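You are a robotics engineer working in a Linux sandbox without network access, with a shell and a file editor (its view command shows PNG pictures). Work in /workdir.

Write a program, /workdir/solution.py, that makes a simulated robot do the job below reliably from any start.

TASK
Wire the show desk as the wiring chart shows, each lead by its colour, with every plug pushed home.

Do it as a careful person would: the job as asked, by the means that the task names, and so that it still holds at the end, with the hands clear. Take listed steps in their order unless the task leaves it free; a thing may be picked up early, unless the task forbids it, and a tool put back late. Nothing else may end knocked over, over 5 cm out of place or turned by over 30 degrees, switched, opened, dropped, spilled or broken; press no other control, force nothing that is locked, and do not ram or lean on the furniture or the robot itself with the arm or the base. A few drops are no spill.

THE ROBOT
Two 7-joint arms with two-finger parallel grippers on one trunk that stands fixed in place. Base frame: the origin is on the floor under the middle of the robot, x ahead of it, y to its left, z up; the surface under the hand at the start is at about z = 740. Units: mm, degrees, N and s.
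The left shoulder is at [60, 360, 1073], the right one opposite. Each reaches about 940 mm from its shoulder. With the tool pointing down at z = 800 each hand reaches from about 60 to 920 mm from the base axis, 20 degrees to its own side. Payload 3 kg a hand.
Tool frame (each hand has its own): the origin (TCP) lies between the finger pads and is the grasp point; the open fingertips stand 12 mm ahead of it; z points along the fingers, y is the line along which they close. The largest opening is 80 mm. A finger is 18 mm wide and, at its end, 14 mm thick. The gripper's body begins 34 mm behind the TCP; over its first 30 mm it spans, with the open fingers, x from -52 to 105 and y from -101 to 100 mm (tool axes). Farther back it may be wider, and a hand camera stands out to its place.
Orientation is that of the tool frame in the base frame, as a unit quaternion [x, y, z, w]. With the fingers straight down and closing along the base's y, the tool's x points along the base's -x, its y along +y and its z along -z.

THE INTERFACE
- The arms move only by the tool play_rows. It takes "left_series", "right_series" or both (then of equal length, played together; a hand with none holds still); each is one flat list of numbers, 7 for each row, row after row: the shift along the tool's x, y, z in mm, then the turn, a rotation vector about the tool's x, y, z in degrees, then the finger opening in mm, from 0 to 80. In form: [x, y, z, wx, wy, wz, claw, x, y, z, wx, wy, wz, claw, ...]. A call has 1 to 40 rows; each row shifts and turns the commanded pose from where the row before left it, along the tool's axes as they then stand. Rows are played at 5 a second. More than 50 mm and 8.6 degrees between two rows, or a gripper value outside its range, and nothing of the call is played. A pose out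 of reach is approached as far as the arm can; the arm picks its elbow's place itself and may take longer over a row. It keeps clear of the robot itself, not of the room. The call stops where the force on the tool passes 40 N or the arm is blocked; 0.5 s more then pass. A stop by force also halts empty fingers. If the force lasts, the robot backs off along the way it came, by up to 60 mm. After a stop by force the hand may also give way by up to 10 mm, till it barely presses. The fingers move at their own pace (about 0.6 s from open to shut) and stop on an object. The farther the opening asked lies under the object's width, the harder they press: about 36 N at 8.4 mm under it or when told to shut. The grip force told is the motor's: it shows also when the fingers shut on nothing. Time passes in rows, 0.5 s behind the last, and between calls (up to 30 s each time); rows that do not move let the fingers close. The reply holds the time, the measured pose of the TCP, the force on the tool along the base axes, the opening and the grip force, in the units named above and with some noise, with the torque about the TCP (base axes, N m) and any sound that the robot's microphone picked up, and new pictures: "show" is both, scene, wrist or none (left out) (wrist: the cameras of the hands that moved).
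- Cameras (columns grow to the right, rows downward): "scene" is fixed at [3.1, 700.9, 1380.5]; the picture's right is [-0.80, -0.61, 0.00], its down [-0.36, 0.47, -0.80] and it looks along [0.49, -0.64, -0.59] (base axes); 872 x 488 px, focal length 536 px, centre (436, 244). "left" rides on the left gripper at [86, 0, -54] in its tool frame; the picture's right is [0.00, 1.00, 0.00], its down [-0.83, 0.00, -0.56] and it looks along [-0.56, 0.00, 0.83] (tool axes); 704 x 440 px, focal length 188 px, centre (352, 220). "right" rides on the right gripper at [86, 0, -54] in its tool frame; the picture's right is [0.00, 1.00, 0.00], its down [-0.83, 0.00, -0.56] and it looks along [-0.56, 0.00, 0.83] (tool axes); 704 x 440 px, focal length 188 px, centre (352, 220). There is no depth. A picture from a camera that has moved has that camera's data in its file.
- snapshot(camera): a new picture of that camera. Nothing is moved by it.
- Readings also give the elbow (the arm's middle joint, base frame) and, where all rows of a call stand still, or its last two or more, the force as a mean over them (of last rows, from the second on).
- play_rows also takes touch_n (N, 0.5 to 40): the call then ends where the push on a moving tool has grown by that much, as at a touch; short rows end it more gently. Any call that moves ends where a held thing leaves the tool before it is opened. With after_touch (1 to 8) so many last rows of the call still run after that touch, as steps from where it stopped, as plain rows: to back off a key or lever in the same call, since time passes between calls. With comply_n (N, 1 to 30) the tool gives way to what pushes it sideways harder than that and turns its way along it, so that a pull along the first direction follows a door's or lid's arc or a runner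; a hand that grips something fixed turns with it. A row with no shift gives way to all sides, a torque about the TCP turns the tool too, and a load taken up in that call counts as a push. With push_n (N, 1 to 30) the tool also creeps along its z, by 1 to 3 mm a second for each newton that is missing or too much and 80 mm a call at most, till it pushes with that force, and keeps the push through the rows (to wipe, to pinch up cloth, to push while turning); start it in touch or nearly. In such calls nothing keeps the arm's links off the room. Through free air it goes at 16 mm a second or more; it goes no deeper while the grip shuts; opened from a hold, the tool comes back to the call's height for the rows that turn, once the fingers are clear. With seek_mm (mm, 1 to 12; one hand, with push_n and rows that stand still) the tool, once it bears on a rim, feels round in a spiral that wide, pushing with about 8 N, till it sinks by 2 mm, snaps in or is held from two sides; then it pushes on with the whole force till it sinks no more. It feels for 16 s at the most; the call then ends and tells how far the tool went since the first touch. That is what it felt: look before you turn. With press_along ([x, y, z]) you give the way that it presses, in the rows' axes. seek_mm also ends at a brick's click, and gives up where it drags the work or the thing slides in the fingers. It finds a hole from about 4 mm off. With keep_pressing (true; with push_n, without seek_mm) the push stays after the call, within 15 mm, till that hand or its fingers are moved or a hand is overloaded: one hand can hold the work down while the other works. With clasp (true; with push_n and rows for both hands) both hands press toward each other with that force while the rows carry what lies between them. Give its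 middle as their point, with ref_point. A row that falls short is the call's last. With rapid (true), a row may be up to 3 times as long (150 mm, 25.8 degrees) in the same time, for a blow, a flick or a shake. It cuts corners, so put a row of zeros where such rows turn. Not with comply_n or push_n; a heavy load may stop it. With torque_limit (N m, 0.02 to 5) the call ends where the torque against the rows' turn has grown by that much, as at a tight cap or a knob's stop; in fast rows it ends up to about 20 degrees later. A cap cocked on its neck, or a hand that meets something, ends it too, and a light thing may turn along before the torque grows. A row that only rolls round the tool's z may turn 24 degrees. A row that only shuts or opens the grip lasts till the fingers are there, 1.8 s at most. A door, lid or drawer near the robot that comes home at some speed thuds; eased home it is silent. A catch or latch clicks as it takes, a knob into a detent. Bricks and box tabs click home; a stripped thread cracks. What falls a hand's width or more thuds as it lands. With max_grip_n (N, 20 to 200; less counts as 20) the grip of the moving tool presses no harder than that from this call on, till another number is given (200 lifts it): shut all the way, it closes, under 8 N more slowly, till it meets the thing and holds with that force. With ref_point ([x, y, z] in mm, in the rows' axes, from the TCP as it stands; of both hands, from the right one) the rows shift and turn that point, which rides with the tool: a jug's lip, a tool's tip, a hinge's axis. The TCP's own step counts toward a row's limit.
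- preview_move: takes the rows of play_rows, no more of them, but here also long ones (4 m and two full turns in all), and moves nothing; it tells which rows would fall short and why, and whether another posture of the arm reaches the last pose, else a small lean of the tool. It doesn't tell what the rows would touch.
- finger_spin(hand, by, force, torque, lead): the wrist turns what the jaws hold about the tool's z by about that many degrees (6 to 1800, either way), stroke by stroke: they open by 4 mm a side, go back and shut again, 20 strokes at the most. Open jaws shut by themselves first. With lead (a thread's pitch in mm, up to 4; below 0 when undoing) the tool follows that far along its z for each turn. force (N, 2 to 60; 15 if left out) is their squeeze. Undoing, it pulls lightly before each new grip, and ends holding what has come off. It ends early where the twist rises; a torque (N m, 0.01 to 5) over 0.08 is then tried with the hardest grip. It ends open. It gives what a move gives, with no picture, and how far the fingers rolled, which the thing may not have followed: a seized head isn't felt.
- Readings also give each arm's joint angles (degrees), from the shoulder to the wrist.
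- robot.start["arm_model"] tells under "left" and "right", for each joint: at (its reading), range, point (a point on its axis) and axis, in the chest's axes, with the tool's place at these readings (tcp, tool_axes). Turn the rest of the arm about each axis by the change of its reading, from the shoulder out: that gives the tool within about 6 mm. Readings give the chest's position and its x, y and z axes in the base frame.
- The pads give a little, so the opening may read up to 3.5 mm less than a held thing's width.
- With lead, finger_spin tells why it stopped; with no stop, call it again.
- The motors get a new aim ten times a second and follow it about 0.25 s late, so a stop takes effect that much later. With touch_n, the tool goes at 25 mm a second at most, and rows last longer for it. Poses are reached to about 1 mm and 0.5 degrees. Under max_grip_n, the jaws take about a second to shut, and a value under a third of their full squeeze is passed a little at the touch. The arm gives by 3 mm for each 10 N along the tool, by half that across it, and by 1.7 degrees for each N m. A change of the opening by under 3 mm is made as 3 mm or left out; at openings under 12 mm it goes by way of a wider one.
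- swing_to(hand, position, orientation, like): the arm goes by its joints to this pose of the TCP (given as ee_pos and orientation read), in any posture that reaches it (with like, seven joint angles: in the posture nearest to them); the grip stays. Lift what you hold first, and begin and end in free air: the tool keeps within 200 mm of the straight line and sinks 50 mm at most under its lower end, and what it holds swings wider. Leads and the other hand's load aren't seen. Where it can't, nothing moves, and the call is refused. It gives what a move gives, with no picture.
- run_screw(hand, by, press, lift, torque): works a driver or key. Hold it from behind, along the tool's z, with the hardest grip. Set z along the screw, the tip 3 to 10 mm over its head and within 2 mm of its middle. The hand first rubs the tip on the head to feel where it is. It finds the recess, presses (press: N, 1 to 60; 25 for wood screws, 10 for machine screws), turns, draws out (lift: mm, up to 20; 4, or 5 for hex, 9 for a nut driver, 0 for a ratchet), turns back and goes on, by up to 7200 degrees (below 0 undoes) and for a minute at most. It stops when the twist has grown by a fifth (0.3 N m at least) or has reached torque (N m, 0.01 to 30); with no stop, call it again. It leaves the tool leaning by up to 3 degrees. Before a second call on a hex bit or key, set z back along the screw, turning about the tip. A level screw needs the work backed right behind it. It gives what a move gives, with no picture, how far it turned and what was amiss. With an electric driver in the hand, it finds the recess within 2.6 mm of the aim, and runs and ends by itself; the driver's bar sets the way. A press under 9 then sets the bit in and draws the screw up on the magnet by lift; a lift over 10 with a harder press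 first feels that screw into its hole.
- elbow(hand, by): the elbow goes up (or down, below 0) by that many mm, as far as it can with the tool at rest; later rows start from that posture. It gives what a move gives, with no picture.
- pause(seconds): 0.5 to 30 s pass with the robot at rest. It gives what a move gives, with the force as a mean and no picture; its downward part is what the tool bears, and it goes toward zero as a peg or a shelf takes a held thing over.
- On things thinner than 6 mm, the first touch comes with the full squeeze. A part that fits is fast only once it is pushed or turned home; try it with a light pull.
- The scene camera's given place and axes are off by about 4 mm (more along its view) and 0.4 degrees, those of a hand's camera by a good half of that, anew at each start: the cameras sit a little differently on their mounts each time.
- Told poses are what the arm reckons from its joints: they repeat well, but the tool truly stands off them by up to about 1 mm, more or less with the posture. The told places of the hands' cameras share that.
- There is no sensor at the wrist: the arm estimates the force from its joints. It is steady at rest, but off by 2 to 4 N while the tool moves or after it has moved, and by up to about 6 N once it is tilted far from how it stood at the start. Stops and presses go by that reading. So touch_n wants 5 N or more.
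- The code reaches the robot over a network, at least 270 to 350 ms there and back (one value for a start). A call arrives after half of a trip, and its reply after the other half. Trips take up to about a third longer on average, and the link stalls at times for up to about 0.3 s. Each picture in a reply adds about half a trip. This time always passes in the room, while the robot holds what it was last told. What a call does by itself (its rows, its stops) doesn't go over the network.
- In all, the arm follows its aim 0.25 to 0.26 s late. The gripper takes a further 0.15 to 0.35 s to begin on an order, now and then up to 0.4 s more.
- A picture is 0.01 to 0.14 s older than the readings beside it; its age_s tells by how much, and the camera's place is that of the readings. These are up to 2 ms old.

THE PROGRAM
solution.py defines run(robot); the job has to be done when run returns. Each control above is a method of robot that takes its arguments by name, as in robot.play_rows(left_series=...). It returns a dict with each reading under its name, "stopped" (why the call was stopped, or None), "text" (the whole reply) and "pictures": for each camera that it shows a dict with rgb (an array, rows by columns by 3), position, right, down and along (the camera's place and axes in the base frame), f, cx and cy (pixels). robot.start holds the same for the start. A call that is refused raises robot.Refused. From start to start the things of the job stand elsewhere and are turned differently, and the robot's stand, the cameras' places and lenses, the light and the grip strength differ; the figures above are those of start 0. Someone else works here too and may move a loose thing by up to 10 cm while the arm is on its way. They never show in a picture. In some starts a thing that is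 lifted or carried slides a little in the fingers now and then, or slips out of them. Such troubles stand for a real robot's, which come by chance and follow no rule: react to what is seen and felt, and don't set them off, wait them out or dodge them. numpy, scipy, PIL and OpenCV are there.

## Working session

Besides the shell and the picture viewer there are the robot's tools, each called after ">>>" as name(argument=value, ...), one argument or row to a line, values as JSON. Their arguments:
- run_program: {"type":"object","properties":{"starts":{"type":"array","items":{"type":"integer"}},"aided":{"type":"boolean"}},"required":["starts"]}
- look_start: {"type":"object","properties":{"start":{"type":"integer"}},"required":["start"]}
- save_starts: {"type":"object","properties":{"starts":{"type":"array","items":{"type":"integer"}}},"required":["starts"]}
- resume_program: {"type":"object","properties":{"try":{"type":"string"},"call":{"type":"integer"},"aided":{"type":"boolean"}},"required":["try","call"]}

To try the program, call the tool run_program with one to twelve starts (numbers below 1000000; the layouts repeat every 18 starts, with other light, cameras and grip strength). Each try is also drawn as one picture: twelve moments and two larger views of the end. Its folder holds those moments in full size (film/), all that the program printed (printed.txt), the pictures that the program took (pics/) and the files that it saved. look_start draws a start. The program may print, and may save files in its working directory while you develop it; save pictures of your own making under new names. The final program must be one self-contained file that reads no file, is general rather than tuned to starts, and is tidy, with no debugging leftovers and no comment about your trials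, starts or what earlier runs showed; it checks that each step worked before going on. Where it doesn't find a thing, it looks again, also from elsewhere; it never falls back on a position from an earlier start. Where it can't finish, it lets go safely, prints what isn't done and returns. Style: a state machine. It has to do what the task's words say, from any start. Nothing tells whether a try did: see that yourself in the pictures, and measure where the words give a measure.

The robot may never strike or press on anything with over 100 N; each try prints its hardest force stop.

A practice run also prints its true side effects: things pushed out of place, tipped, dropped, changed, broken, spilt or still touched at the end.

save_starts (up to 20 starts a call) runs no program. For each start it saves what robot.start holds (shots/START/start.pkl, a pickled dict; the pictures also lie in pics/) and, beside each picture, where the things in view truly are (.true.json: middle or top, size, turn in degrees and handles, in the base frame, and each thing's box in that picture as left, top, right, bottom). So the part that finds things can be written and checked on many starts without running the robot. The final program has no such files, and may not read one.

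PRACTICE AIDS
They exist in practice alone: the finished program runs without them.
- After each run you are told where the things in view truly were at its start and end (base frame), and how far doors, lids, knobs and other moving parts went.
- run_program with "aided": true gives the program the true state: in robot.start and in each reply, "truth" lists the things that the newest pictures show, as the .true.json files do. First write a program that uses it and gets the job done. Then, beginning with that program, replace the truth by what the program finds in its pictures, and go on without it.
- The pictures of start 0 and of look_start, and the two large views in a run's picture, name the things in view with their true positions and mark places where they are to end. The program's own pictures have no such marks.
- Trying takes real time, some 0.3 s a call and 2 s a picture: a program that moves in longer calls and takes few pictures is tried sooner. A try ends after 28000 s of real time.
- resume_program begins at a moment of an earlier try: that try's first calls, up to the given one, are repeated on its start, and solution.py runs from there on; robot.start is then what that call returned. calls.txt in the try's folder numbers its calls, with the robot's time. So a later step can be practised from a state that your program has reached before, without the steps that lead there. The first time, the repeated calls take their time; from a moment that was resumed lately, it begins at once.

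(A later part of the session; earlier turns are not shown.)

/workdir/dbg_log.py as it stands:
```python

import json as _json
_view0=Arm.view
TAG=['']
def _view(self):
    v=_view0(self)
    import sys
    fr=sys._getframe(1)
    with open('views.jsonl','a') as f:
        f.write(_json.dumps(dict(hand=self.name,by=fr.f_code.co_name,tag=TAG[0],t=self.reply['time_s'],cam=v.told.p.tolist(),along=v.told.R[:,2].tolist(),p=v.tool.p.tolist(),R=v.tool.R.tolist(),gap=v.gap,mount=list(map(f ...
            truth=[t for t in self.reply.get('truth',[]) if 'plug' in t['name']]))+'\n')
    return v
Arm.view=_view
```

```bash
cd /workdir && ls && cat build.sh && wc -l src/* && cat src/a_base.py src/m_arm.py
```

```text
__pycache__
build.sh
dbg_job.py
dbg_log.py
dev.py
lib0.py
mont.py
pics
runs
shots
solution.py
src
start0
t1.py
t2.py
t3.py
util.py
v
#!/bin/bash
cd /workdir
cat src/[a-y]_*.py > solution.py
if [ "$1" != final ]; then cat dbg_log.py dbg_job.py $2 >> solution.py; fi
python3 -m py_compile solution.py && wc -l solution.py
  170 src/a_base.py
   95 src/b_desk.py
   87 src/c_colour.py
  152 src/d_plug.py
   65 src/m_arm.py
  239 src/p_job.py
  808 total
"""Wire the show desk as its chart shows.

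Lengths are in mm and angles in degrees.  The desk frame has its origin on the floor under the
front of the row of devices, x into the panels, y to the left and z up.
"""
import itertools
from dataclasses import dataclass

import cv2
import numpy as np
from scipy import ndimage
from scipy.optimize import least_squares
from scipy.spatial.transform import Rotation

TABLE_Z = 740.0
DEVICE_TOP_Z = TABLE_Z + 60.0
SOCKET_Z = TABLE_Z + 32.0
MIXER_PORTS, DEVICE_PORTS = 8, 6

BODY, BOOT = 28.0, 10.0             # lengths of a plug's body and of its strain relief
CORD_RADIUS, CORD_LENGTH = 2.2, 400.0


@dataclass(frozen=True)
class Kind:
    """A lead's colour (hue; None for black) and the shape of its plugs."""
    hue: float
    width: float
    height: float
    tip: float
    round: bool


KINDS = {
    'yellow': Kind(46.0, 21.0, 12.0, 9.0, False),
    'green': Kind(135.0, 16.0, 14.0, 13.0, False),
    'red': Kind(2.0, 15.0, 15.0, 30.0, True),
    'orange': Kind(25.0, 17.0, 11.0, 9.0, False),
    'black': Kind(None, 13.0, 13.0, 10.0, True),
    'blue': Kind(218.0, 21.0, 12.0, 9.0, False),
}
COLOURS = list(KINDS)

CAMERA_IN_TOOL = np.array([86.0, 0.0, -54.0])
UP = np.array([0.0, 0.0, 1.0])


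# ---------------------------------------------------------------------------------- geometry

def turn(axes, *angles):
    return Rotation.from_euler(axes, [angles], degrees=True).as_matrix()[0]


def tool_down(yaw, tilt=0.0):
    """Fingers down, camera behind them, facing along yaw; tilt swings the fingers forward."""
    return turn('ZY', yaw, -tilt) @ np.diag([-1.0, 1.0, -1.0])


def heading(yaw):
    return np.array([np.cos(np.radians(yaw)), np.sin(np.radians(yaw)), 0.0])


def wrap(angle):
    return (angle + 180.0) % 360.0 - 180.0


def box(xs, ys, zs):
    """All points with these x, y and z values."""
    return np.array(list(itertools.product(xs, ys, zs)), float)


@dataclass
class Pose:
    """A place and the axes that go with it."""
    p: np.ndarray
    R: np.ndarray

    def out(self, points):
        return np.asarray(points, float) @ self.R.T + self.p

    def into(self, points):
        return (np.asarray(points, float) - self.p) @ self.R

    def __matmul__(self, other):
        return Pose(self.out(other.p), self.R @ other.R)

    def inverse(self):
        return Pose(-self.p @ self.R, self.R.T)

    def nudged(self, change):
        """Shifted by change[:3] and turned by change[3:], both along its own axes."""
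        change = np.asarray(change, float)
        return self @ Pose(change[:3], Rotation.from_rotvec(change[3:], degrees=True).as_matrix())

    @property
    def yaw(self):
        return np.degrees(np.arctan2(self.R[1, 0], self.R[0, 0]))

    @property
    def pitch(self):
        """How far the x axis points upward."""
        return np.degrees(np.arcsin(np.clip(self.R[2, 0], -1, 1)))


# ---------------------------------------------------------------------------------- pictures

class View:
    """A hand camera's picture, with the camera's pose corrected for the error of its mount."""

    def __init__(self, picture, tool, gap, mount=np.zeros(6)):
        self.rgb = np.asarray(picture['rgb'])[..., :3].astype(np.float32)
        u, _, v = np.linalg.svd(np.column_stack([picture[k] for k in ('right', 'down', 'along')]))
        self.told = Pose(np.asarray(picture['position'], float), u @ v)
        self.camera = self.told.nudged(mount)
        self.f = float(picture['f'])
        self.centre = np.array([picture['cx'], picture['cy']]) - 0.5
        self.tool, self.gap = tool, gap
        self.grey = self.rgb.mean(axis=2)
        self.open = self._past_gripper()

    def project(self, points, camera=None):
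        q = (camera or self.camera).into(points)
        return self.centre + self.f * q[..., :2] / np.maximum(q[..., 2:], 1e-3)

    def rays(self, pixels):
        flat = (np.asarray(pixels, float) - self.centre) / self.f
        return np.concatenate([flat, np.ones_like(flat[..., :1])], axis=-1) @ self.camera.R.T

    def on_plane(self, pixels, point, normal):
        rays = self.rays(pixels)
        return self.camera.p + rays * (((point - self.camera.p) @ normal) / (rays @ normal))[..., None]

    def sample(self, image, points, outside=0.0):
        return pixel_values(image, self.project(points), outside)

    def sees(self, points):
        return self.sample(self.open.astype(np.float32), points) > 0.99

    def outline(self, points):
        """The convex outline of these points in the picture."""
        return cv2.convexHull(self.project(points).astype(np.float32))[:, 0]

    def stencil(self, *solids):
        """The pixels that these convex solids cover."""
        mask = np.zeros(self.grey.shape, np.uint8)
        for solid in solids:
            corners = np.clip(self.outline(solid), -4000, 4000)
            cv2.fillConvexPoly(mask, np.round(corners * 16).astype(np.int32), 1, shift=4)
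        return mask.astype(bool)

    def _past_gripper(self):
        solids = [box([-25, 25], [-110, 110], [-60, -32])]
        for side in (-1, 1):
            inner = self.gap / 2 - 3
            pad = box([-12, 12], side * (inner + np.array([0, 20])), [-13, 15])
            root = box([-14, 14], side * (inner + np.array([6, 36])), [-40, -24])
            solids += [pad, np.vstack([pad[pad[:, 2] < 0], root])]
        return ~self.stencil(*(self.tool.out(solid) for solid in solids))


def pixel_values(image, pixels, outside=0.0):
    """The image's values at these (column, row) places, between pixels too."""
    if image.ndim == 3:
        return np.stack([pixel_values(image[..., k], pixels, outside) for k in range(3)], axis=-1)
    return ndimage.map_coordinates(image, [pixels[..., 1], pixels[..., 0]], order=1, cval=outside)


def disc(size):
    return cv2.getStructuringElement(cv2.MORPH_ELLIPSE, (size, size))


# ---------------------------------------------------------------------------------- the arms

class Arm:
    """One arm: its last reading, the pose it was last told, and moves to absolute poses."""

    def __init__(self, robot, name):
        self.robot, self.name = robot, name
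        self.side = 1 if name == 'left' else -1
        self.mount = np.zeros(6)
        self._note(robot.start)
        self.aim, self.grip = self.pose, min(self.gap, 80.0)

    def _note(self, reply):
        self.reply = reply
        self.pose = Pose(np.array(reply[self.name + '_ee_pos'], float),
                         Rotation.from_quat(reply[self.name + '_orientation']).as_matrix())
        self.gap = float(reply[self.name + '_finger_gap'])
        self.force = np.array(reply[self.name + '_force'], float)

    def off_by(self, pose):
        """How far the tool stands from this pose, in mm and in degrees."""
        return (np.linalg.norm(pose.p - self.pose.p),
                np.degrees(Rotation.from_matrix(pose.R.T @ self.pose.R).magnitude()))

    def play(self, rows, end, **options):
        """Plays rows that lead to the pose end; True if nothing stopped them."""
        series = {self.name + '_series': [float(x) for row in rows for x in row]}
        self._note(self.robot.play_rows(**series, **options))
        shift, angle = self.off_by(end)
        stopped = bool(self.reply['stopped'])
        self.aim = self.pose if stopped or shift > 2.0 or angle > 0.8 else end
        return not stopped

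    def move(self, *poses, grip=None, step=40.0, rest=0, look=False, **options):
        """Goes through these poses in straight lines; True if nothing stopped it."""
        self.grip = self.grip if grip is None else float(np.clip(grip, 0, 80))
        rows, ends, here = [], [], self.aim
        for pose in poses:
            spin = Rotation.from_matrix(here.R.T @ pose.R).as_rotvec(degrees=True)
            count = int(np.ceil(max(np.linalg.norm(pose.p - here.p) / step, np.linalg.norm(spin) / 7, 1)))
            shift = (pose.p - here.p) / count
            for _ in range(count):
                change = np.concatenate([shift @ here.R, spin / count])
                here = here.nudged(change)
                rows.append([*change, self.grip])
                ends.append(here)
        for _ in range(max(rest, int(look))):
            rows.append([0.0] * 6 + [self.grip])
            ends.append(here)
        for first in range(0, len(rows), 40):
            last = min(first + 40, len(rows))
            if look and last == len(rows):
                options['show'] = 'wrist'
            if not self.play(rows[first:last], ends[last - 1], **options):
                return False
        return True

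    def view(self):
        """The picture of this hand's camera as it stands now."""
        picture = (self.reply.get('pictures') or {}).get(self.name)
        if picture is None:
            picture = self.robot.snapshot(camera=self.name)['pictures'][self.name]
        return View(picture, self.pose, self.gap, self.mount)
```

```bash
cd /workdir && cat src/p_job.py && cat dbg_job.py dbg_log.py
```

```text
# ---------------------------------------------------------------------------------- grasps

TILT = 8.0
GRIP_BACK = 3.0                     # the TCP lies this far behind the middle of a plug's body
CARRY_Z = TABLE_Z + 80.0

HAND_POINTS = np.vstack([
    box([-21, 21], np.linspace(-102, 102, 35), [-34]),
    box([-26, 26], np.linspace(-102, 102, 35), [-50, -90]),
    box([-52], [-30, 0, 30], [-47, -80]),
    box([70, 105], [-16, 16], [-35, -50]),
])


def finger_points(gap):
    return box([-9, 9], np.outer([-1, 1], [gap / 2, gap / 2 + 14]).ravel(), [-8, 12])


def hand_clearance(tool, gap, desk):
    """The least distance of the hand from the devices."""
    x, _, z = desk.into(tool.out(np.vstack([HAND_POINTS, finger_points(gap)]))).T
    return min(np.maximum(-x, z - DEVICE_TOP_Z - 3).min(), np.maximum(42 - x, z - DEVICE_TOP_Z - 100).min())


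def plan_grasp(plug, desk):
    """The tool's pose and opening to take this plug, as square to it as the devices allow."""
    lean = wrap(plug.pose.yaw - desk.yaw)
    for skew, tilt in sorted(itertools.product([0, 6, 12, 18, 24, 30], [TILT, 12, 16]), key=lambda o: o[0] + o[1] / 2):
        yaw = plug.pose.yaw - np.sign(lean) * skew
        gap = (plug.kind.width + 18 * np.sin(np.radians(skew))) / np.cos(np.radians(skew)) + 9
        tool = Pose(plug.pose.p - heading(yaw) * GRIP_BACK, tool_down(yaw, tilt))
        tool.p[2] += TABLE_Z + 1.2 - tool.out(finger_points(gap))[:, 2].min()
        if hand_clearance(tool, gap, desk) > 4:
            return tool, gap
    return None


# ---------------------------------------------------------------------------------- the job

@dataclass
class End:
    """A socket that the chart wants filled."""
    colour: str
    name: str
    arm: Arm
    socket: Pose
    home: bool = False
    tries: int = 0

    @property
    def seat(self):
        """The pose of a plug that is home."""
        return self.socket.nudged([-BODY / 2, 0, 0, 0, 0, 0])


class Job:
    """The state machine: each state is a method that returns the next one."""

    def __init__(self, robot):
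        self.robot = robot
        self.arms = [Arm(robot, name) for name in ('left', 'right')]
        self.arm = None             # the arm that is out over the desk
        self.desk = self.chart = None
        self.ends = []
        self.end = self.plug = self.grasp = self.held = None

    def run(self):
        state = self.find_desk
        while state:
            state = state()

    # ------------------------------------------------------------------ moves

    def above(self, x, y, z, yaw=0.0, tilt=0.0):
        return self.desk @ Pose(np.array([x, y, z], float), tool_down(yaw, tilt))

    def park(self, arm):
        rest = Pose(np.array([420.0, 400.0 * arm.side, 1050.0]), tool_down(0))
        if arm.off_by(rest)[0] > 10:
            arm.move(Pose(np.array([*arm.aim.p[:2], max(arm.aim.p[2], 950.0)]), arm.aim.R), rest)

    def use(self, arm):
        """Makes room for this arm."""
        if arm is not self.arm:
            self.park(self.arms[1] if arm is self.arms[0] else self.arms[0])
            self.arm = arm
        return arm

    def look(self, *poses, **options):
        self.arm.move(*poses, look=True, **options)
        return self.arm.view()

    def paint_loose(self, view):
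        """The picture's colours without the plugs that are home."""
        seated = [end.seat.out(np.vstack([body_points(KINDS[end.colour]) * 1.15, BOOT_POINTS]))
                  for end in self.ends if end.home]
        return paint_view(view, view.open & ~view.stencil(*seated))

    # ------------------------------------------------------------------ states

    def find_desk(self):
        self.desk = find_row([arm.view() for arm in self.arms])
        return self.find_chart

    def find_chart(self):
        self.use(self.arms[0])
        for x, y, z, tilt in ((-90, 20, 1080, 42), (-130, 60, 1050, 40), (-130, -20, 1120, 30)):
            self.chart = read_chart(self.look(self.above(x, y, z, tilt=tilt), grip=80), self.desk)
            if self.chart:
                return self.find_sockets
        print('The chart could not be read.')
        return None

    def find_sockets(self):
        found = {}
        for arm in self.arms[::1]:
            self.use(arm)
            arm.move(self.above(-110, 0, 950, tilt=15))
            views = []
            for y, yaw in ((20, 0), (110, 28), (130, -28), (290, -28), (310, 24)):
                x, shift, _ = -105 * heading(yaw * arm.side)
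                views.append(self.look(self.above(x, arm.side * y + shift, TABLE_Z + 105, yaw * arm.side, 22), grip=80))
            arm.mount, found[arm.name] = measure_sockets(views, self.desk)
        sockets = found['left'] + [s for s in found['right'] if self.desk.into(s.p)[1] < self.desk.into(found['left'][-1].p)[1] - 15]
        along = np.array([self.desk.into(s.p)[1] for s in sockets])
        assert len(sockets) == MIXER_PORTS + DEVICE_PORTS, along
        first = int(np.argmin([np.ptp(np.diff(along[k:k + MIXER_PORTS])) for k in range(DEVICE_PORTS + 1)]))
        mixer, devices = sockets[first:first + MIXER_PORTS], sockets[:first] + sockets[first + MIXER_PORTS:]
        for colour, (on_mixer, on_device) in self.chart.items():
            arm = self.arms[0 if on_device < first else 1]
            for name, socket in (('mixer', mixer[on_mixer]), ('device', devices[on_device])):
                own = min(found[arm.name], key=lambda s: np.linalg.norm(s.p - socket.p))
                self.ends.append(End(colour, name, arm, own if np.linalg.norm(own.p - socket.p) < 5 else socket))
        self.desk = Pose(np.array([*self.desk.out([np.mean([self.desk.into(s.p)[0] for s in sockets]), 0, 0])]), self.desk.R)
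        return self.choose

    def choose(self):
        todo = [end for end in self.ends if not end.home and end.tries < 3]
        if not todo:
            return self.finish
        arm = self.use(self.arm if any(end.arm is self.arm for end in todo) else todo[0].arm)
        todo = [end for end in todo if end.arm is arm]
        view = self.look(self.above(-70, 200 * arm.side, TABLE_Z + 175, tilt=-20), grip=80)
        paint = self.paint_loose(view)
        options = []
        for colour in {end.colour for end in todo}:
            ends = sorted((end for end in todo if end.colour == colour), key=lambda end: end.socket.p[1])
            plugs = sorted(find_plugs(view, paint, self.desk, colour)[:len(ends)], key=lambda plug: plug.pose.p[1])
            options += list(zip(ends, plugs))
        if not options:
            for end in todo:
                end.tries += 1
            return self.choose
        self.end, self.plug = min(options, key=lambda o: o[0].tries * 1000 + np.linalg.norm(o[0].socket.p - o[1].pose.p))
        self.end.tries += 1
        return self.pick

    def pick(self):
        arm, plug = self.arm, self.plug
        yaw = self.desk.yaw + np.clip(wrap(plug.pose.yaw - self.desk.yaw), -90, 90)
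        spot = Pose(plug.pose.p + heading(yaw) * 62, tool_down(yaw))
        spot.p[2] = TABLE_Z + 75
        while hand_clearance(spot, 80, self.desk) < 12:
            spot.p -= 4 * self.desk.R[:, 0]
        view = self.look(Pose(spot.p + 50 * UP, spot.R), spot)
        near = find_plugs(view, self.paint_loose(view), self.desk, plug.colour, plug.pose.p)
        if not near:
            return self.choose
        self.plug = plug = min(near, key=lambda other: np.linalg.norm(other.pose.p - plug.pose.p))
        grasp = plan_grasp(plug, self.desk)
        if grasp is None:
            return self.choose
        tool, gap = grasp
        arm.move(Pose(tool.p + 55 * UP, tool.R), grip=gap)
        arm.move(Pose(tool.p + 8 * UP, tool.R), step=20, rest=1)
        arm.move(Pose(arm.aim.p + (tool.p + 8 * UP - arm.pose.p) - 8 * UP, tool.R), step=4, look=True)
        arm.view()
        arm.move(grip=0, rest=2, look=True)
        arm.view()
        self.held = arm.pose.inverse() @ Pose(np.array([*(arm.pose.p + heading(arm.pose.yaw + 180) * GRIP_BACK)[:2], plug.pose.p[2]]), turn('Z', tool.yaw + 180))
        if abs(arm.gap - (plug.kind.width - 1)) > 2.5:
            arm.move(grip=gap, rest=2)
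            arm.move(Pose(tool.p + 60 * UP, tool.R), step=20)
            return self.choose
        return self.carry

    def see_held(self, view):
        """The held plug as the picture shows it."""
        pads = [view.tool.out(box([-10, 10], side * np.array([view.gap / 2, view.gap / 2 + 14]), [-11, 13])) for side in (-1, 1)]
        hidden = view.stencil(*pads) if self.plug.colour == 'black' else np.zeros_like(view.open)
        return fit_plug(view, paint_view(view, ~hidden), self.plug.colour, view.tool @ self.held, IN_HAND, hidden, 8.0)

    def tool_for(self, standoff):
        """The tool's pose that holds the plug square before its socket, this far from home."""
        return self.end.seat.nudged([-standoff, 0, 0, 0, 0, 0]) @ self.held.inverse()

    def carry(self):
        arm, before = self.arm, self.tool_for(40)
        raised = Pose(np.array([*arm.aim.p[:2], CARRY_Z]), arm.aim.R)
        arm.move(raised, Pose(np.array([*before.p[:2], CARRY_Z]), before.R), step=20)
        if arm.gap < 5:
            return self.choose
        plug = self.see_held(self.look(before, step=12))
        if arm.gap < 5:
            return self.let_go
        self.held = arm.pose.inverse() @ plug.pose
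        return self.insert

    def insert(self):
        arm, kind = self.arm, self.plug.kind
        near = self.tool_for(kind.tip + 3)
        arm.move(near, step=8, rest=1)
        arm.move(Pose(arm.aim.p + near.p - arm.pose.p, near.R), look=True)
        arm.view()
        arm.play([[0.0] * 7] * 10, arm.aim, push_n=28, seek_mm=4, press_along=[float(x) for x in self.end.socket.R[:, 0] @ arm.pose.R], show='wrist')
        arm.view()
        self.snapped = 'snap' in arm.reply['text']
        return self.let_go

    def let_go(self):
        arm = self.arm
        arm.move(grip=self.plug.kind.width + 7, rest=2)
        view = self.look(Pose(arm.aim.p + 50 * UP - 8 * self.desk.R[:, 0], arm.aim.R), step=15)
        self.end.home = self.snapped
        return self.choose

    def finish(self):
        for arm in self.arms:
            self.use(arm)
            self.look(self.above(-70, 200 * arm.side, TABLE_Z + 175, tilt=-20), grip=80)
        self.park(self.arm)
        for end in self.ends:
            if not end.home:
                print(f'Not done: the {end.colour} plug is not home in the {end.name}.')


def run(robot):
    Job(robot).run()

def _log(*a):
    with open('log.txt','a') as f: f.write(' '.join(str(x) for x in a)+'\n')
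np.set_printoptions(precision=1,suppress=True,linewidth=200)
_play0=Arm.play
def _play(self,rows,end,**o):
    ok=_play0(self,rows,end,**o)
    extra=[l for l in self.reply['text'].split('\n') if l.startswith(('heard','the ','stopped')) ]
    if extra or 'push_n' in o: _log('     !',self.reply['time_s'],self.pose.p,'F',self.force,self.reply.get(self.name+'_mean force'),'gap',self.gap,[e[:110] for e in extra])
    return ok
Arm.play=_play
def _tr(job):
    if job.end is None or 'truth' not in job.arm.reply: return ''
    T=[t for t in job.arm.reply['truth'] if t['name']==job.end.colour+' plug']
    if not T: return ''
    t=min(T,key=lambda t:np.linalg.norm(np.array(t['centre'])-job.arm.pose.p))
    return f"truth {t['centre']} yaw {t['yaw']+90} tilt {t['tilt']}"
_fit0=fit_plug
def fit_plug(view,paint,colour,guess,freedom,*a,**k):
    r=_fit0(view,paint,colour,guess,freedom,*a,**k)
    if freedom is not ON_TABLE:
        d=guess.inverse()@r.pose
        _log('     fit',colour,'d',d.p,Rotation.from_matrix(d.R).as_rotvec(degrees=True),'match %.2f'%r.match,'centre',r.pose.out([(r.kind.tip-10)/2,0,0]),'pitch %.1f'%r.pose.pitch)
    return r
def _run(self):
    state=self.find_desk; n=0
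    while state:
        name=state.__name__; TAG[0]=name+(' '+self.end.colour+' '+self.end.name if self.end else '')
        state=state(); a=self.arm; n+=1
        s=f"{a.reply['time_s'] if a else 0} {name}"
        if name=='find_chart': s+=f' {self.chart}'
        if name=='find_sockets': s+=f' {self.desk.p} '+' '.join(str(x.mount) for x in self.arms)+' '+' '.join(f'{e.colour[:3]}{e.socket.p[:2]}' for e in self.ends)
        if name in('choose','pick') and self.end: s+=f' {self.end.colour} {self.end.name} try{self.end.tries} at {self.plug.pose.p} yaw {self.plug.pose.yaw:.0f} m {self.plug.match:.2f}'
        if a and name not in('choose','find_chart','find_sockets'): s+=f' tcp {a.pose.p} yaw {wrap(a.pose.yaw+180):.1f} tilt {-a.pose.pitch:.1f} gap {a.gap} F {a.force} '+_tr(self)
        _log(s,'->',state.__name__ if state else None)
        if n>250: break
Job.run=_run

import json as _json
_view0=Arm.view
TAG=['']
def _view(self):
    v=_view0(self)
    import sys
    fr=sys._getframe(1)
    with open('views.jsonl','a') as f:
        f.write(_json.dumps(dict(hand=self.name,by=fr.f_code.co_name,tag=TAG[0],t=self.reply['time_s'],cam=v.told.p.tolist(),along=v.told.R[:,2].tolist(),p=v.tool.p.tolist(),R=v.tool.R.tolist(),gap=v.gap,mount=list(map(float,self.mount)),
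            truth=[t for t in self.reply.get('truth',[]) if 'plug' in t['name']]))+'\n')
    return v
Arm.view=_view
```

```bash
cd /workdir && ls runs/005_start0 runs/005_start0/film && cat runs/005_start0/log.txt | cut -c1-260
```

```text
runs/005_start0:
calls.txt
film
film.png
log.txt
pics
printed.txt
solution.py
views.jsonl

runs/005_start0/film:
00_0s.png
01_24s.png
02_48s.png
03_73s.png
04_98s.png
05_127s.png
06_158s.png
07_200s.png
08_254s.png
09_314s.png
10_393s.png
11_488s.png
0 find_desk -> find_chart
6.2 find_chart {'yellow': (1, 0), 'green': (2, 1), 'red': (3, 2), 'orange': (4, 3), 'black': (5, 4), 'blue': (7, 5)} -> find_sockets
38.9 find_sockets [544.5   4.    0. ] [-1.6  1.6 -7.7  0.  -0.1  0. ] [-0.2 -0.2 -1.5  0.1 -0.   0.2] yel[544.3 139.9] yel[544.2 396.5] gre[544.3 101.9] gre[544.2 350.8] red[544.3  63.9] red[544.2 259.8] ora[545.8  26. ] ora[ 545.3 -165.4] bla[545.7 -12.1] bla
42.3 choose blue device try1 at [ 462.7 -342.1  746. ] yaw 27 m 1.00 -> pick
52.8 pick blue device try1 at [ 463.2 -341.2  745.8] yaw 27 m 0.96 tcp [ 460.9 -342.6  754.9] yaw 27.3 tilt 8.1 gap 20.0 F [ 1.  -0.8  3.8]  -> carry
     fit blue d [-0.1  0.4 -0.1] [-0.   2.  -0.1] match 0.97 centre [ 490.2 -345.1  771.8] pitch -1.9
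57.3 carry tcp [ 487.8 -345.5  781. ] yaw -0.0 tilt 8.1 gap 20.0 F [ 1.  -0.4  1.8]  -> insert
     ! 67.4 [ 528.7 -345.3  781.4] F [-1.5 -0.4  2.9] [-9.05, 1.11, 3.7] gap 20.0 ['the right tool went since the first touch: [7.0, 0.4, 0.5]', 'heard: snap', 'stopped in row 10 (right hand): it sank and bears again, or is held from two sides; the commanded p
67.4 insert tcp [ 528.7 -345.3  781.4] yaw -0.1 tilt 8.1 gap 20.0 F [-1.5 -0.4  2.9]  -> let_go
71.0 let_go tcp [ 521.3 -345.4  830.8] yaw -0.1 tilt 8.1 gap 28.0 F [-0.6 -0.1  1. ]  -> choose
73.2 choose black mixer try1 at [ 502.6 -100.4  746.5] yaw -7 m 1.00 -> pick
83.5 pick black mixer try1 at [ 500.6 -100.   746.5] yaw -7 m 1.00 tcp [497.8 -99.  754. ] yaw -7.4 tilt 8.2 gap 11.6 F [ 0.5 -2.4  1.2] truth [500.0, -99.0, 746.0] yaw -7.0 tilt 90 -> carry
     fit black d [ 0.  -0.1  0. ] [-0.   0.1 -0.4] match 1.00 centre [493.2 -11.9 771.7] pitch -0.1
88.1 carry tcp [490.2 -11.8 779.2] yaw -0.3 tilt 8.1 gap 11.6 F [-0.6  0.1  1.3] truth [492.0, -12.0, 772.0] yaw 0.0 tilt 90 -> insert
     ! 96.0 [529.2 -11.9 779.7] F [-0.9 -1.2  1.5] [-8.48, -1.44, 2.65] gap 11.6 ['the right tool went since the first touch: [7.3, -0.2, 0.0]', 'heard: snap', 'stopped in row 10 (right hand): it sank and bears again, or is held from two sides; the commanded p
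96.0 insert tcp [529.2 -11.9 779.7] yaw 0.1 tilt 7.0 gap 11.6 F [-0.9 -1.2  1.5] truth [531.0, -12.0, 772.0] yaw 0.0 tilt 90 -> let_go
99.5 let_go tcp [521.1 -11.6 829.8] yaw 0.1 tilt 7.1 gap 19.6 F [ 2.5 -0.6  0.8] truth [531.0, -12.0, 772.0] yaw 0.0 tilt 90 -> choose
102.0 choose black device try1 at [ 502.5 -161.5  746.5] yaw -8 m 1.00 -> pick
112.4 pick black device try1 at [ 501.8 -161.3  746.5] yaw -8 m 1.00 tcp [ 498.3 -160.5  754.5] yaw -8.0 tilt 7.9 gap 11.6 F [ 1.  -0.4  2.9] truth [501.0, -161.0, 746.0] yaw -8.0 tilt 90 -> carry
     fit black d [0.  0.  0.3] [-0.   0.4 -0.1] match 1.00 centre [ 491.4 -255.1  772.3] pitch -0.4
117.0 carry tcp [ 488.4 -255.1  780. ] yaw -0.5 tilt 7.9 gap 11.6 F [-0.5  0.8  2. ] truth [491.0, -255.0, 772.0] yaw 0.0 tilt 90 -> insert
     ! 125.3 [ 528.7 -255.   779.9] F [0.4 1.1 0.7] [-8.83, -1.44, 2.2] gap 11.6 ['the right tool went since the first touch: [6.6, -0.1, 0.1]', 'heard: snap', 'stopped in row 10 (right hand): it sank and bears again, or is held from two sides; the commanded p
125.3 insert tcp [ 528.7 -255.   779.9] yaw 0.0 tilt 6.8 gap 11.6 F [0.4 1.1 0.7] truth [531.0, -255.0, 772.0] yaw 0.0 tilt 90 -> let_go
128.8 let_go tcp [ 521.  -255.5  829.5] yaw 0.0 tilt 6.8 gap 19.6 F [0.1 0.5 1.5] truth [531.0, -255.0, 772.0] yaw 0.0 tilt 90 -> choose
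130.9 choose orange device try1 at [394.6 -97.6 745.5] yaw 0 m 1.00 -> pick
140.9 pick orange device try1 at [394.7 -98.1 745.4] yaw 1 m 1.00 tcp [392.7 -97.3 756.9] yaw 0.8 tilt 7.9 gap 16.0 F [ 1.8 -0.2  6.3] truth [394.0, -97.0, 746.0] yaw 1.0 tilt 90 -> carry
     fit orange d [-0.3  0.3 -0.1] [0.  1.7 0.3] match 0.96 centre [ 490.9 -165.1  771.4] pitch -2.0
146.3 carry tcp [ 488.7 -165.4  783. ] yaw 0.0 tilt 7.7 gap 16.0 F [0.7 0.6 2.6] truth [490.0, -165.0, 772.0] yaw 0.0 tilt 90 -> insert
     ! 154.5 [ 529.8 -165.   783.6] F [ 1.1  1.  -1. ] [-9.3, 0.12, 1.31] gap 16.0 ['the right tool went since the first touch: [7.1, 0.2, 0.7]', 'heard: snap', 'stopped in row 10 (right hand): it sank and bears again, or is held from two sides; the commanded 
154.5 insert tcp [ 529.8 -165.   783.6] yaw 0.3 tilt 7.0 gap 16.0 F [ 1.1  1.  -1. ] truth [531.0, -165.0, 772.0] yaw 0.0 tilt 89 -> let_go
158.1 let_go tcp [ 521.8 -164.7  832.6] yaw 0.2 tilt 7.0 gap 24.0 F [ 1.3 -0.3  1.1] truth [531.0, -165.0, 772.0] yaw 0.0 tilt 89 -> choose
160.2 choose orange mixer try1 at [402.1 -30.7 745.5] yaw 49 m 1.00 -> pick
171.0 pick orange mixer try1 at [402.3 -31.  745.4] yaw 49 m 1.00 tcp [400.  -32.8 754.7] yaw 48.9 tilt 7.9 gap 16.0 F [ 1.9 -0.3  1.3] truth [401.0, -31.0, 746.0] yaw 49.0 tilt 90 -> carry
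     fit orange d [-0.1  0.3 -0.1] [-0.1  2.2 -0.3] match 0.97 centre [491.4  26.  771.1] pitch -2.1
176.3 carry tcp [489.   25.7 780.5] yaw -0.1 tilt 7.9 gap 16.0 F [-0.4 -0.8  0.6] truth [491.0, 26.0, 771.0] yaw 0.0 tilt 90 -> insert
     ! 186.2 [528.6  26.2 781.6] F [1.6 0.7 0.7] [-9.35, 0.07, 1.27] gap 16.0 ['the right tool went since the first touch: [7.6, 0.4, 0.7]', 'heard: snap', 'stopped in row 10 (right hand): it sank and bears again, or is held from two sides; the commanded pose 
186.2 insert tcp [528.6  26.2 781.6] yaw 0.3 tilt 8.0 gap 16.0 F [1.6 0.7 0.7] truth [530.0, 26.0, 772.0] yaw 0.0 tilt 90 -> let_go
189.9 let_go tcp [520.4  26.3 831.4] yaw 0.3 tilt 8.0 gap 24.0 F [0.4 0.9 0. ] truth [530.0, 26.0, 772.0] yaw 0.0 tilt 90 -> choose
192.5 choose blue mixer try1 at [ 435.9 -287.1  746. ] yaw 23 m 1.00 -> pick
202.9 pick blue mixer try1 at [ 436.2 -286.5  745.9] yaw 23 m 1.00 tcp [ 434.4 -288.   754.8] yaw 22.6 tilt 8.1 gap 20.0 F [0.1 0.8 1.7]  -> carry
     fit blue d [-0.2  0.1  0.1] [-0.1  1.9  0. ] match 0.96 centre [492.  -89.  771.2] pitch -1.8
209.5 carry tcp [489.7 -89.1 780.1] yaw 0.1 tilt 8.1 gap 20.0 F [0.8 0.3 1.2]  -> insert
     ! 217.9 [529.2 -87.9 780.7] F [0.5 0.3 1.8] [-9.48, 0.4, 1.64] gap 20.0 ['the right tool went since the first touch: [6.7, 0.2, 0.5]', 'heard: snap', 'stopped in row 10 (right hand): it sank and bears again, or is held from two sides; the commanded pose i
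217.9 insert tcp [529.2 -87.9 780.7] yaw 0.2 tilt 8.4 gap 20.0 F [0.5 0.3 1.8]  -> let_go
221.6 let_go tcp [521.1 -87.9 830.3] yaw 0.2 tilt 8.4 gap 28.0 F [-1.2  1.3  2. ]  -> choose
227.4 choose red mixer try1 at [457.1  56.  747.5] yaw -7 m 1.00 -> pick
237.3 pick red mixer try1 at [456.6  56.6 747.5] yaw -7 m 1.00 tcp [453.9  57.2 754.1] yaw -6.5 tilt 7.7 gap 13.6 F [ 1.  -1.5  0.3] truth [467.0, 56.0, 747.0] yaw -6.0 tilt 90 -> carry
     fit red d [-0.2 -0.3  0.2] [-0.   2.   0.1] match 1.00 centre [499.6  63.1 772. ] pitch -2.3
241.4 carry tcp [486.8  63.3 778.8] yaw 0.3 tilt 7.5 gap 13.6 F [ 0.8 -1.8 -0.1] truth [500.0, 63.0, 772.0] yaw 0.0 tilt 90 -> insert
     ! 253.5 [529.1  63.9 778.8] F [-0.7 -0.7  1.5] [-8.85, -0.68, 1.16] gap 13.6 ['the left tool went since the first touch: [20.6, -0.4, 1.7]', 'heard: snap', 'stopped in row 10 (left hand): it sank and bears again, or is held from two sides; the commanded p
253.5 insert tcp [529.1  63.9 778.8] yaw 0.1 tilt 5.8 gap 13.6 F [-0.7 -0.7  1.5] truth [541.0, 64.0, 772.0] yaw 0.0 tilt 90 -> let_go
257.1 let_go tcp [521.   63.8 828.7] yaw 0.1 tilt 5.8 gap 21.6 F [ 1.  -0.4  0.5] truth [541.0, 64.0, 772.0] yaw 0.0 tilt 90 -> choose
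259.4 choose yellow mixer try1 at [468.1 191.5 746. ] yaw -4 m 1.00 -> pick
269.4 pick yellow mixer try1 at [468.4 191.8 745.9] yaw -5 m 1.00 tcp [465.5 192.4 754.2] yaw -4.5 tilt 8.3 gap 20.0 F [ 0.  -1.6  0.8] truth [467.0, 192.0, 746.0] yaw -5.0 tilt 90 -> carry
     fit yellow d [-0.2  0.3  0.4] [-0.1  3.2 -0.9] match 0.95 centre [489.7 140.6 771.5] pitch -3.2
273.9 carry tcp [487.4 140.3 779.4] yaw 0.2 tilt 8.3 gap 20.0 F [ 0.2 -0.5 -0.5] truth [489.0, 141.0, 771.0] yaw 0.0 tilt 90 -> insert
     ! 282.1 [528.1 139.7 779.7] F [-0.5 -0.3  1.4] [-9.76, 0.19, 1.76] gap 20.0 ['the left tool went since the first touch: [6.6, 0.3, 0.9]', 'heard: snap', 'stopped in row 10 (left hand): it sank and bears again, or is held from two sides; the commanded pose
282.1 insert tcp [528.1 139.7 779.7] yaw 0.3 tilt 9.3 gap 20.0 F [-0.5 -0.3  1.4] truth [530.0, 140.0, 772.0] yaw 0.0 tilt 91 -> let_go
285.9 let_go tcp [520.7 139.9 829.5] yaw 0.3 tilt 9.3 gap 28.0 F [ 1.3 -1.9  1.3] truth [530.0, 140.0, 772.0] yaw 0.0 tilt 91 -> choose
288.0 choose green device try1 at [462.8 411.4 747. ] yaw -15 m 1.00 -> pick
298.4 pick green device try1 at [462.6 411.3 746.9] yaw -15 m 1.00 tcp [460.4 412.3 754.2] yaw -14.8 tilt 8.1 gap 15.2 F [-0.3 -1.  -0.2] truth [464.0, 411.0, 747.0] yaw -15.0 tilt 90 -> carry
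     fit green d [ 0.1  0.2 -0.2] [-0.3  2.2 -0. ] match 0.94 centre [490.9 350.6 771.1] pitch -1.9
302.9 carry tcp [486.3 350.4 778.7] yaw 0.1 tilt 8.4 gap 15.2 F [ 1.1 -1.   0.7] truth [490.0, 351.0, 772.0] yaw 0.0 tilt 90 -> insert
     ! 310.6 [528.4 350.8 779.5] F [ 0.2 -1.2 -0.3] [-6.5, -0.09, 0.09] gap 15.2 ['the left tool went since the first touch: [8.7, -0.2, 0.2]', 'heard: snap', 'stopped in row 10 (left hand): it sank and bears again, or is held from two sides; the commanded pos
310.6 insert tcp [528.4 350.8 779.5] yaw -0.0 tilt 9.5 gap 15.2 F [ 0.2 -1.2 -0.3] truth [532.0, 351.0, 772.0] yaw 0.0 tilt 89 -> let_go
314.2 let_go tcp [520.6 351.3 829.2] yaw -0.0 tilt 9.5 gap 23.2 F [ 1.2 -1.8 -0.2] truth [532.0, 351.0, 772.0] yaw 0.0 tilt 89 -> choose
316.4 choose red device try1 at [484.6 128.8 747.5] yaw 8 m 1.00 -> pick
326.7 pick red device try1 at [485.  129.  747.5] yaw 8 m 1.00 tcp [482.3 128.9 754.1] yaw 8.3 tilt 7.9 gap 13.8 F [ 0.6 -1.1  1.2] truth [494.0, 131.0, 748.0] yaw 8.0 tilt 90 -> carry
     fit red d [ 0.  -0.6  3.4] [-0.   6.2 -1.8] match 0.57 centre [500.9 258.8 774.1] pitch -6.4
331.7 carry tcp [487.9 259.8 778.4] yaw -0.0 tilt 7.8 gap 14.0 F [-0.9  0.   1.4] truth [497.0, 260.0, 764.0] yaw 6.0 tilt 48 -> insert
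     ! 350.8 [508.3 256.5 784.6] F [-6.3  1.6 -0.5] [-7.24, -1.77, 1.9] gap 14.0 ['the left tool went since the first touch: [2.0, -3.5, 9.9]']
350.8 insert tcp [508.3 256.5 784.6] yaw 3.1 tilt 13.1 gap 14.0 F [-6.3  1.6 -0.5] truth [518.0, 256.0, 771.0] yaw 8.0 tilt 50 -> let_go
354.7 let_go tcp [503.1 255.9 835.8] yaw 2.9 tilt 14.0 gap 22.0 F [ 0.4 -1.1  0.1] truth [484.0, 228.0, 748.0] yaw 37.0 tilt 89 -> choose
356.9 choose yellow device try1 at [522.1 320.7 746. ] yaw 18 m 1.00 -> pick
     ! 363.2 [517.8 319.2 789.9] F [-1.2 -1.8  3.8] None gap 37.2 ['stopped in row 3 (left hand): the force on the tool passed its limit at 48 N (the readings are from after the ']
     ! 365.1 [518.9 319.8 789.2] F [-0.1 -3.   6.5] None gap 36.8 ['stopped in row 6 (left hand): the force on the tool passed its limit at 51 N (the readings are from after the ']
370.5 pick yellow device try1 at [521.3 319.7 746. ] yaw 20 m 0.85 tcp [519.5 323.6 813.8] yaw 2.2 tilt 8.0 gap 37.0 F [ 1.6 -0.9 -0.5] truth [521.0, 320.0, 746.0] yaw 19.0 tilt 90 -> choose
372.5 choose green mixer try1 at [490.9 340.2 747. ] yaw 21 m 1.00 -> pick
383.3 pick green mixer try1 at [491.2 339.7 747. ] yaw 21 m 1.00 tcp [489.9 335.2 762.2] yaw 20.9 tilt 8.5 gap 14.8 F [ 1.1 -9.6 30.9] truth [496.0, 338.0, 747.0] yaw 21.0 tilt 90 -> carry
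     ! 387.3 [486.8 105.8 804.3] F [ 1.3 -0.7 -1.4] None gap 0.0 ['stopped in row 15 (left hand): the held thing left the tool; the commanded pose is now the measured one']
387.3 carry tcp [486.8 105.8 804.3] yaw 0.2 tilt 7.0 gap 0.0 F [ 1.3 -0.7 -1.4] truth [490.0, 107.0, 747.0] yaw -40.0 tilt 88 -> choose
389.1 choose green mixer try2 at [489.4 106.5 747. ] yaw -40 m 1.00 -> pick
     ! 396.7 [487.3 109.4 761.9] F [ 1.3 -0.6  0.3] None gap 32.0 ['heard: pop']
400.1 pick green mixer try2 at [489.7 107.8 747. ] yaw -40 m 1.00 tcp [486.6 108.6 754.9] yaw -21.6 tilt 7.7 gap 15.2 F [ 2.4 -1.7  0.3] truth [490.0, 107.0, 747.0] yaw -21.0 tilt 89 -> carry
     fit green d [-0.   0.   0.4] [-0.1  3.6 -0.2] match 0.98 centre [491.7 102.  771.8] pitch -3.6
404.5 carry tcp [487.2 102.  779.4] yaw -0.0 tilt 7.7 gap 15.2 F [ 1.1 -0.5  0. ] truth [491.0, 102.0, 772.0] yaw 1.0 tilt 89 -> insert
     ! 412.4 [528.4 101.7 779.4] F [ 0.1  0.3 -0.2] [-8.12, -0.14, 1.11] gap 15.2 ['the left tool went since the first touch: [8.7, 0.1, 0.6]', 'heard: snap', 'stopped in row 10 (left hand): it sank and bears again, or is held from two sides; the commanded pos
412.4 insert tcp [528.4 101.7 779.4] yaw -0.3 tilt 9.9 gap 15.2 F [ 0.1  0.3 -0.2] truth [532.0, 102.0, 772.0] yaw 0.0 tilt 90 -> let_go
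416.0 let_go tcp [521.  101.6 828.8] yaw -0.3 tilt 9.9 gap 23.2 F [ 1.7 -1.   0. ] truth [532.0, 102.0, 772.0] yaw 0.0 tilt 90 -> choose
418.3 choose red device try2 at [476.9 222.7 747.5] yaw 36 m 1.00 -> pick
428.2 pick red device try2 at [477.5 223.2 747.5] yaw 36 m 0.94 tcp [475.6 222.1 754.5] yaw 29.9 tilt 7.7 gap 14.0 F [-0.2  0.2  0.6] truth [486.0, 228.0, 748.0] yaw 29.0 tilt 89 -> carry
     fit red d [-0.1  0.3 -0.4] [-0.1  2.1 -0.5] match 1.00 centre [500.6 260.5 770.5] pitch -2.0
432.9 carry tcp [487.7 260.3 778.2] yaw -0.2 tilt 7.9 gap 14.0 F [1.6 1.  0.3] truth [500.0, 260.0, 771.0] yaw 0.0 tilt 90 -> insert
     ! 441.9 [529.2 260.  779.4] F [-0.7  0.5 -0.1] [-6.1, -0.02, -0.15] gap 13.8 ['the left tool went since the first touch: [18.4, 0.2, 0.4]', 'heard: snap', 'stopped in row 10 (left hand): it sank and bears again, or is held from two sides; the commanded po
441.9 insert tcp [529.2 260.  779.4] yaw 0.1 tilt 8.1 gap 13.8 F [-0.7  0.5 -0.1] truth [541.0, 260.0, 772.0] yaw 0.0 tilt 90 -> let_go
445.3 let_go tcp [521.1 259.6 829.2] yaw 0.1 tilt 8.4 gap 21.8 F [0.2 0.  0.9] truth [541.0, 260.0, 772.0] yaw 0.0 tilt 90 -> choose
447.5 choose yellow device try2 at [519.5 322.7 746. ] yaw 23 m 1.00 -> pick
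     ! 454.4 [517.1 320.7 789.5] F [-0.4 -1.1  4. ] None gap 36.8 ['stopped in row 4 (left hand): the force on the tool passed its limit at 49 N (the readings are from after the ']
     ! 456.4 [517.2 321.5 786.6] F [ 0.  -2.5  4.5] None gap 36.8 ['stopped in row 6 (left hand): the force on the tool passed its limit at 51 N (the readings are from after the ']
461.5 pick yellow device try2 at [519.4 321.4 746. ] yaw 23 m 0.98 tcp [516.7 322.2 813.5] yaw 5.0 tilt 12.2 gap 37.0 F [-0.1 -0.8 -0.4] truth [518.0, 322.0, 746.0] yaw 24.0 tilt 90 -> choose
463.5 choose yellow device try3 at [519.5 322.4 746. ] yaw 23 m 1.00 -> pick
     ! 470.9 [515.  320.5 785.9] F [ 0.6 -1.1  5.5] None gap 36.8 ['stopped in row 4 (left hand): the force on the tool passed its limit at 48 N (the readings are from after the ']
     ! 472.8 [511.6 320.7 771.9] F [-2.6 -1.9  4.6] None gap 36.8 ['heard: pop', 'stopped in row 6 (left hand): the force on the tool passed its limit at 208 N (the readings are from after the']
477.9 pick yellow device try3 at [519.  321.5 746. ] yaw 23 m 0.95 tcp [517.6 321.4 815. ] yaw 4.8 tilt 11.9 gap 37.0 F [ 0.  -0.1  0.2] truth [518.0, 322.0, 746.0] yaw 24.0 tilt 90 -> choose
477.9 choose yellow device try3 at [519.  321.5 746. ] yaw 23 m 0.95 -> finish
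487.4 finish tcp [ 419.4 -400.6 1049.8] yaw -0.0 tilt 0.3 gap 80.0 F [1.  1.2 1.3] truth [520.0, 134.0, 746.0] yaw 9.0 tilt 90 -> None
```

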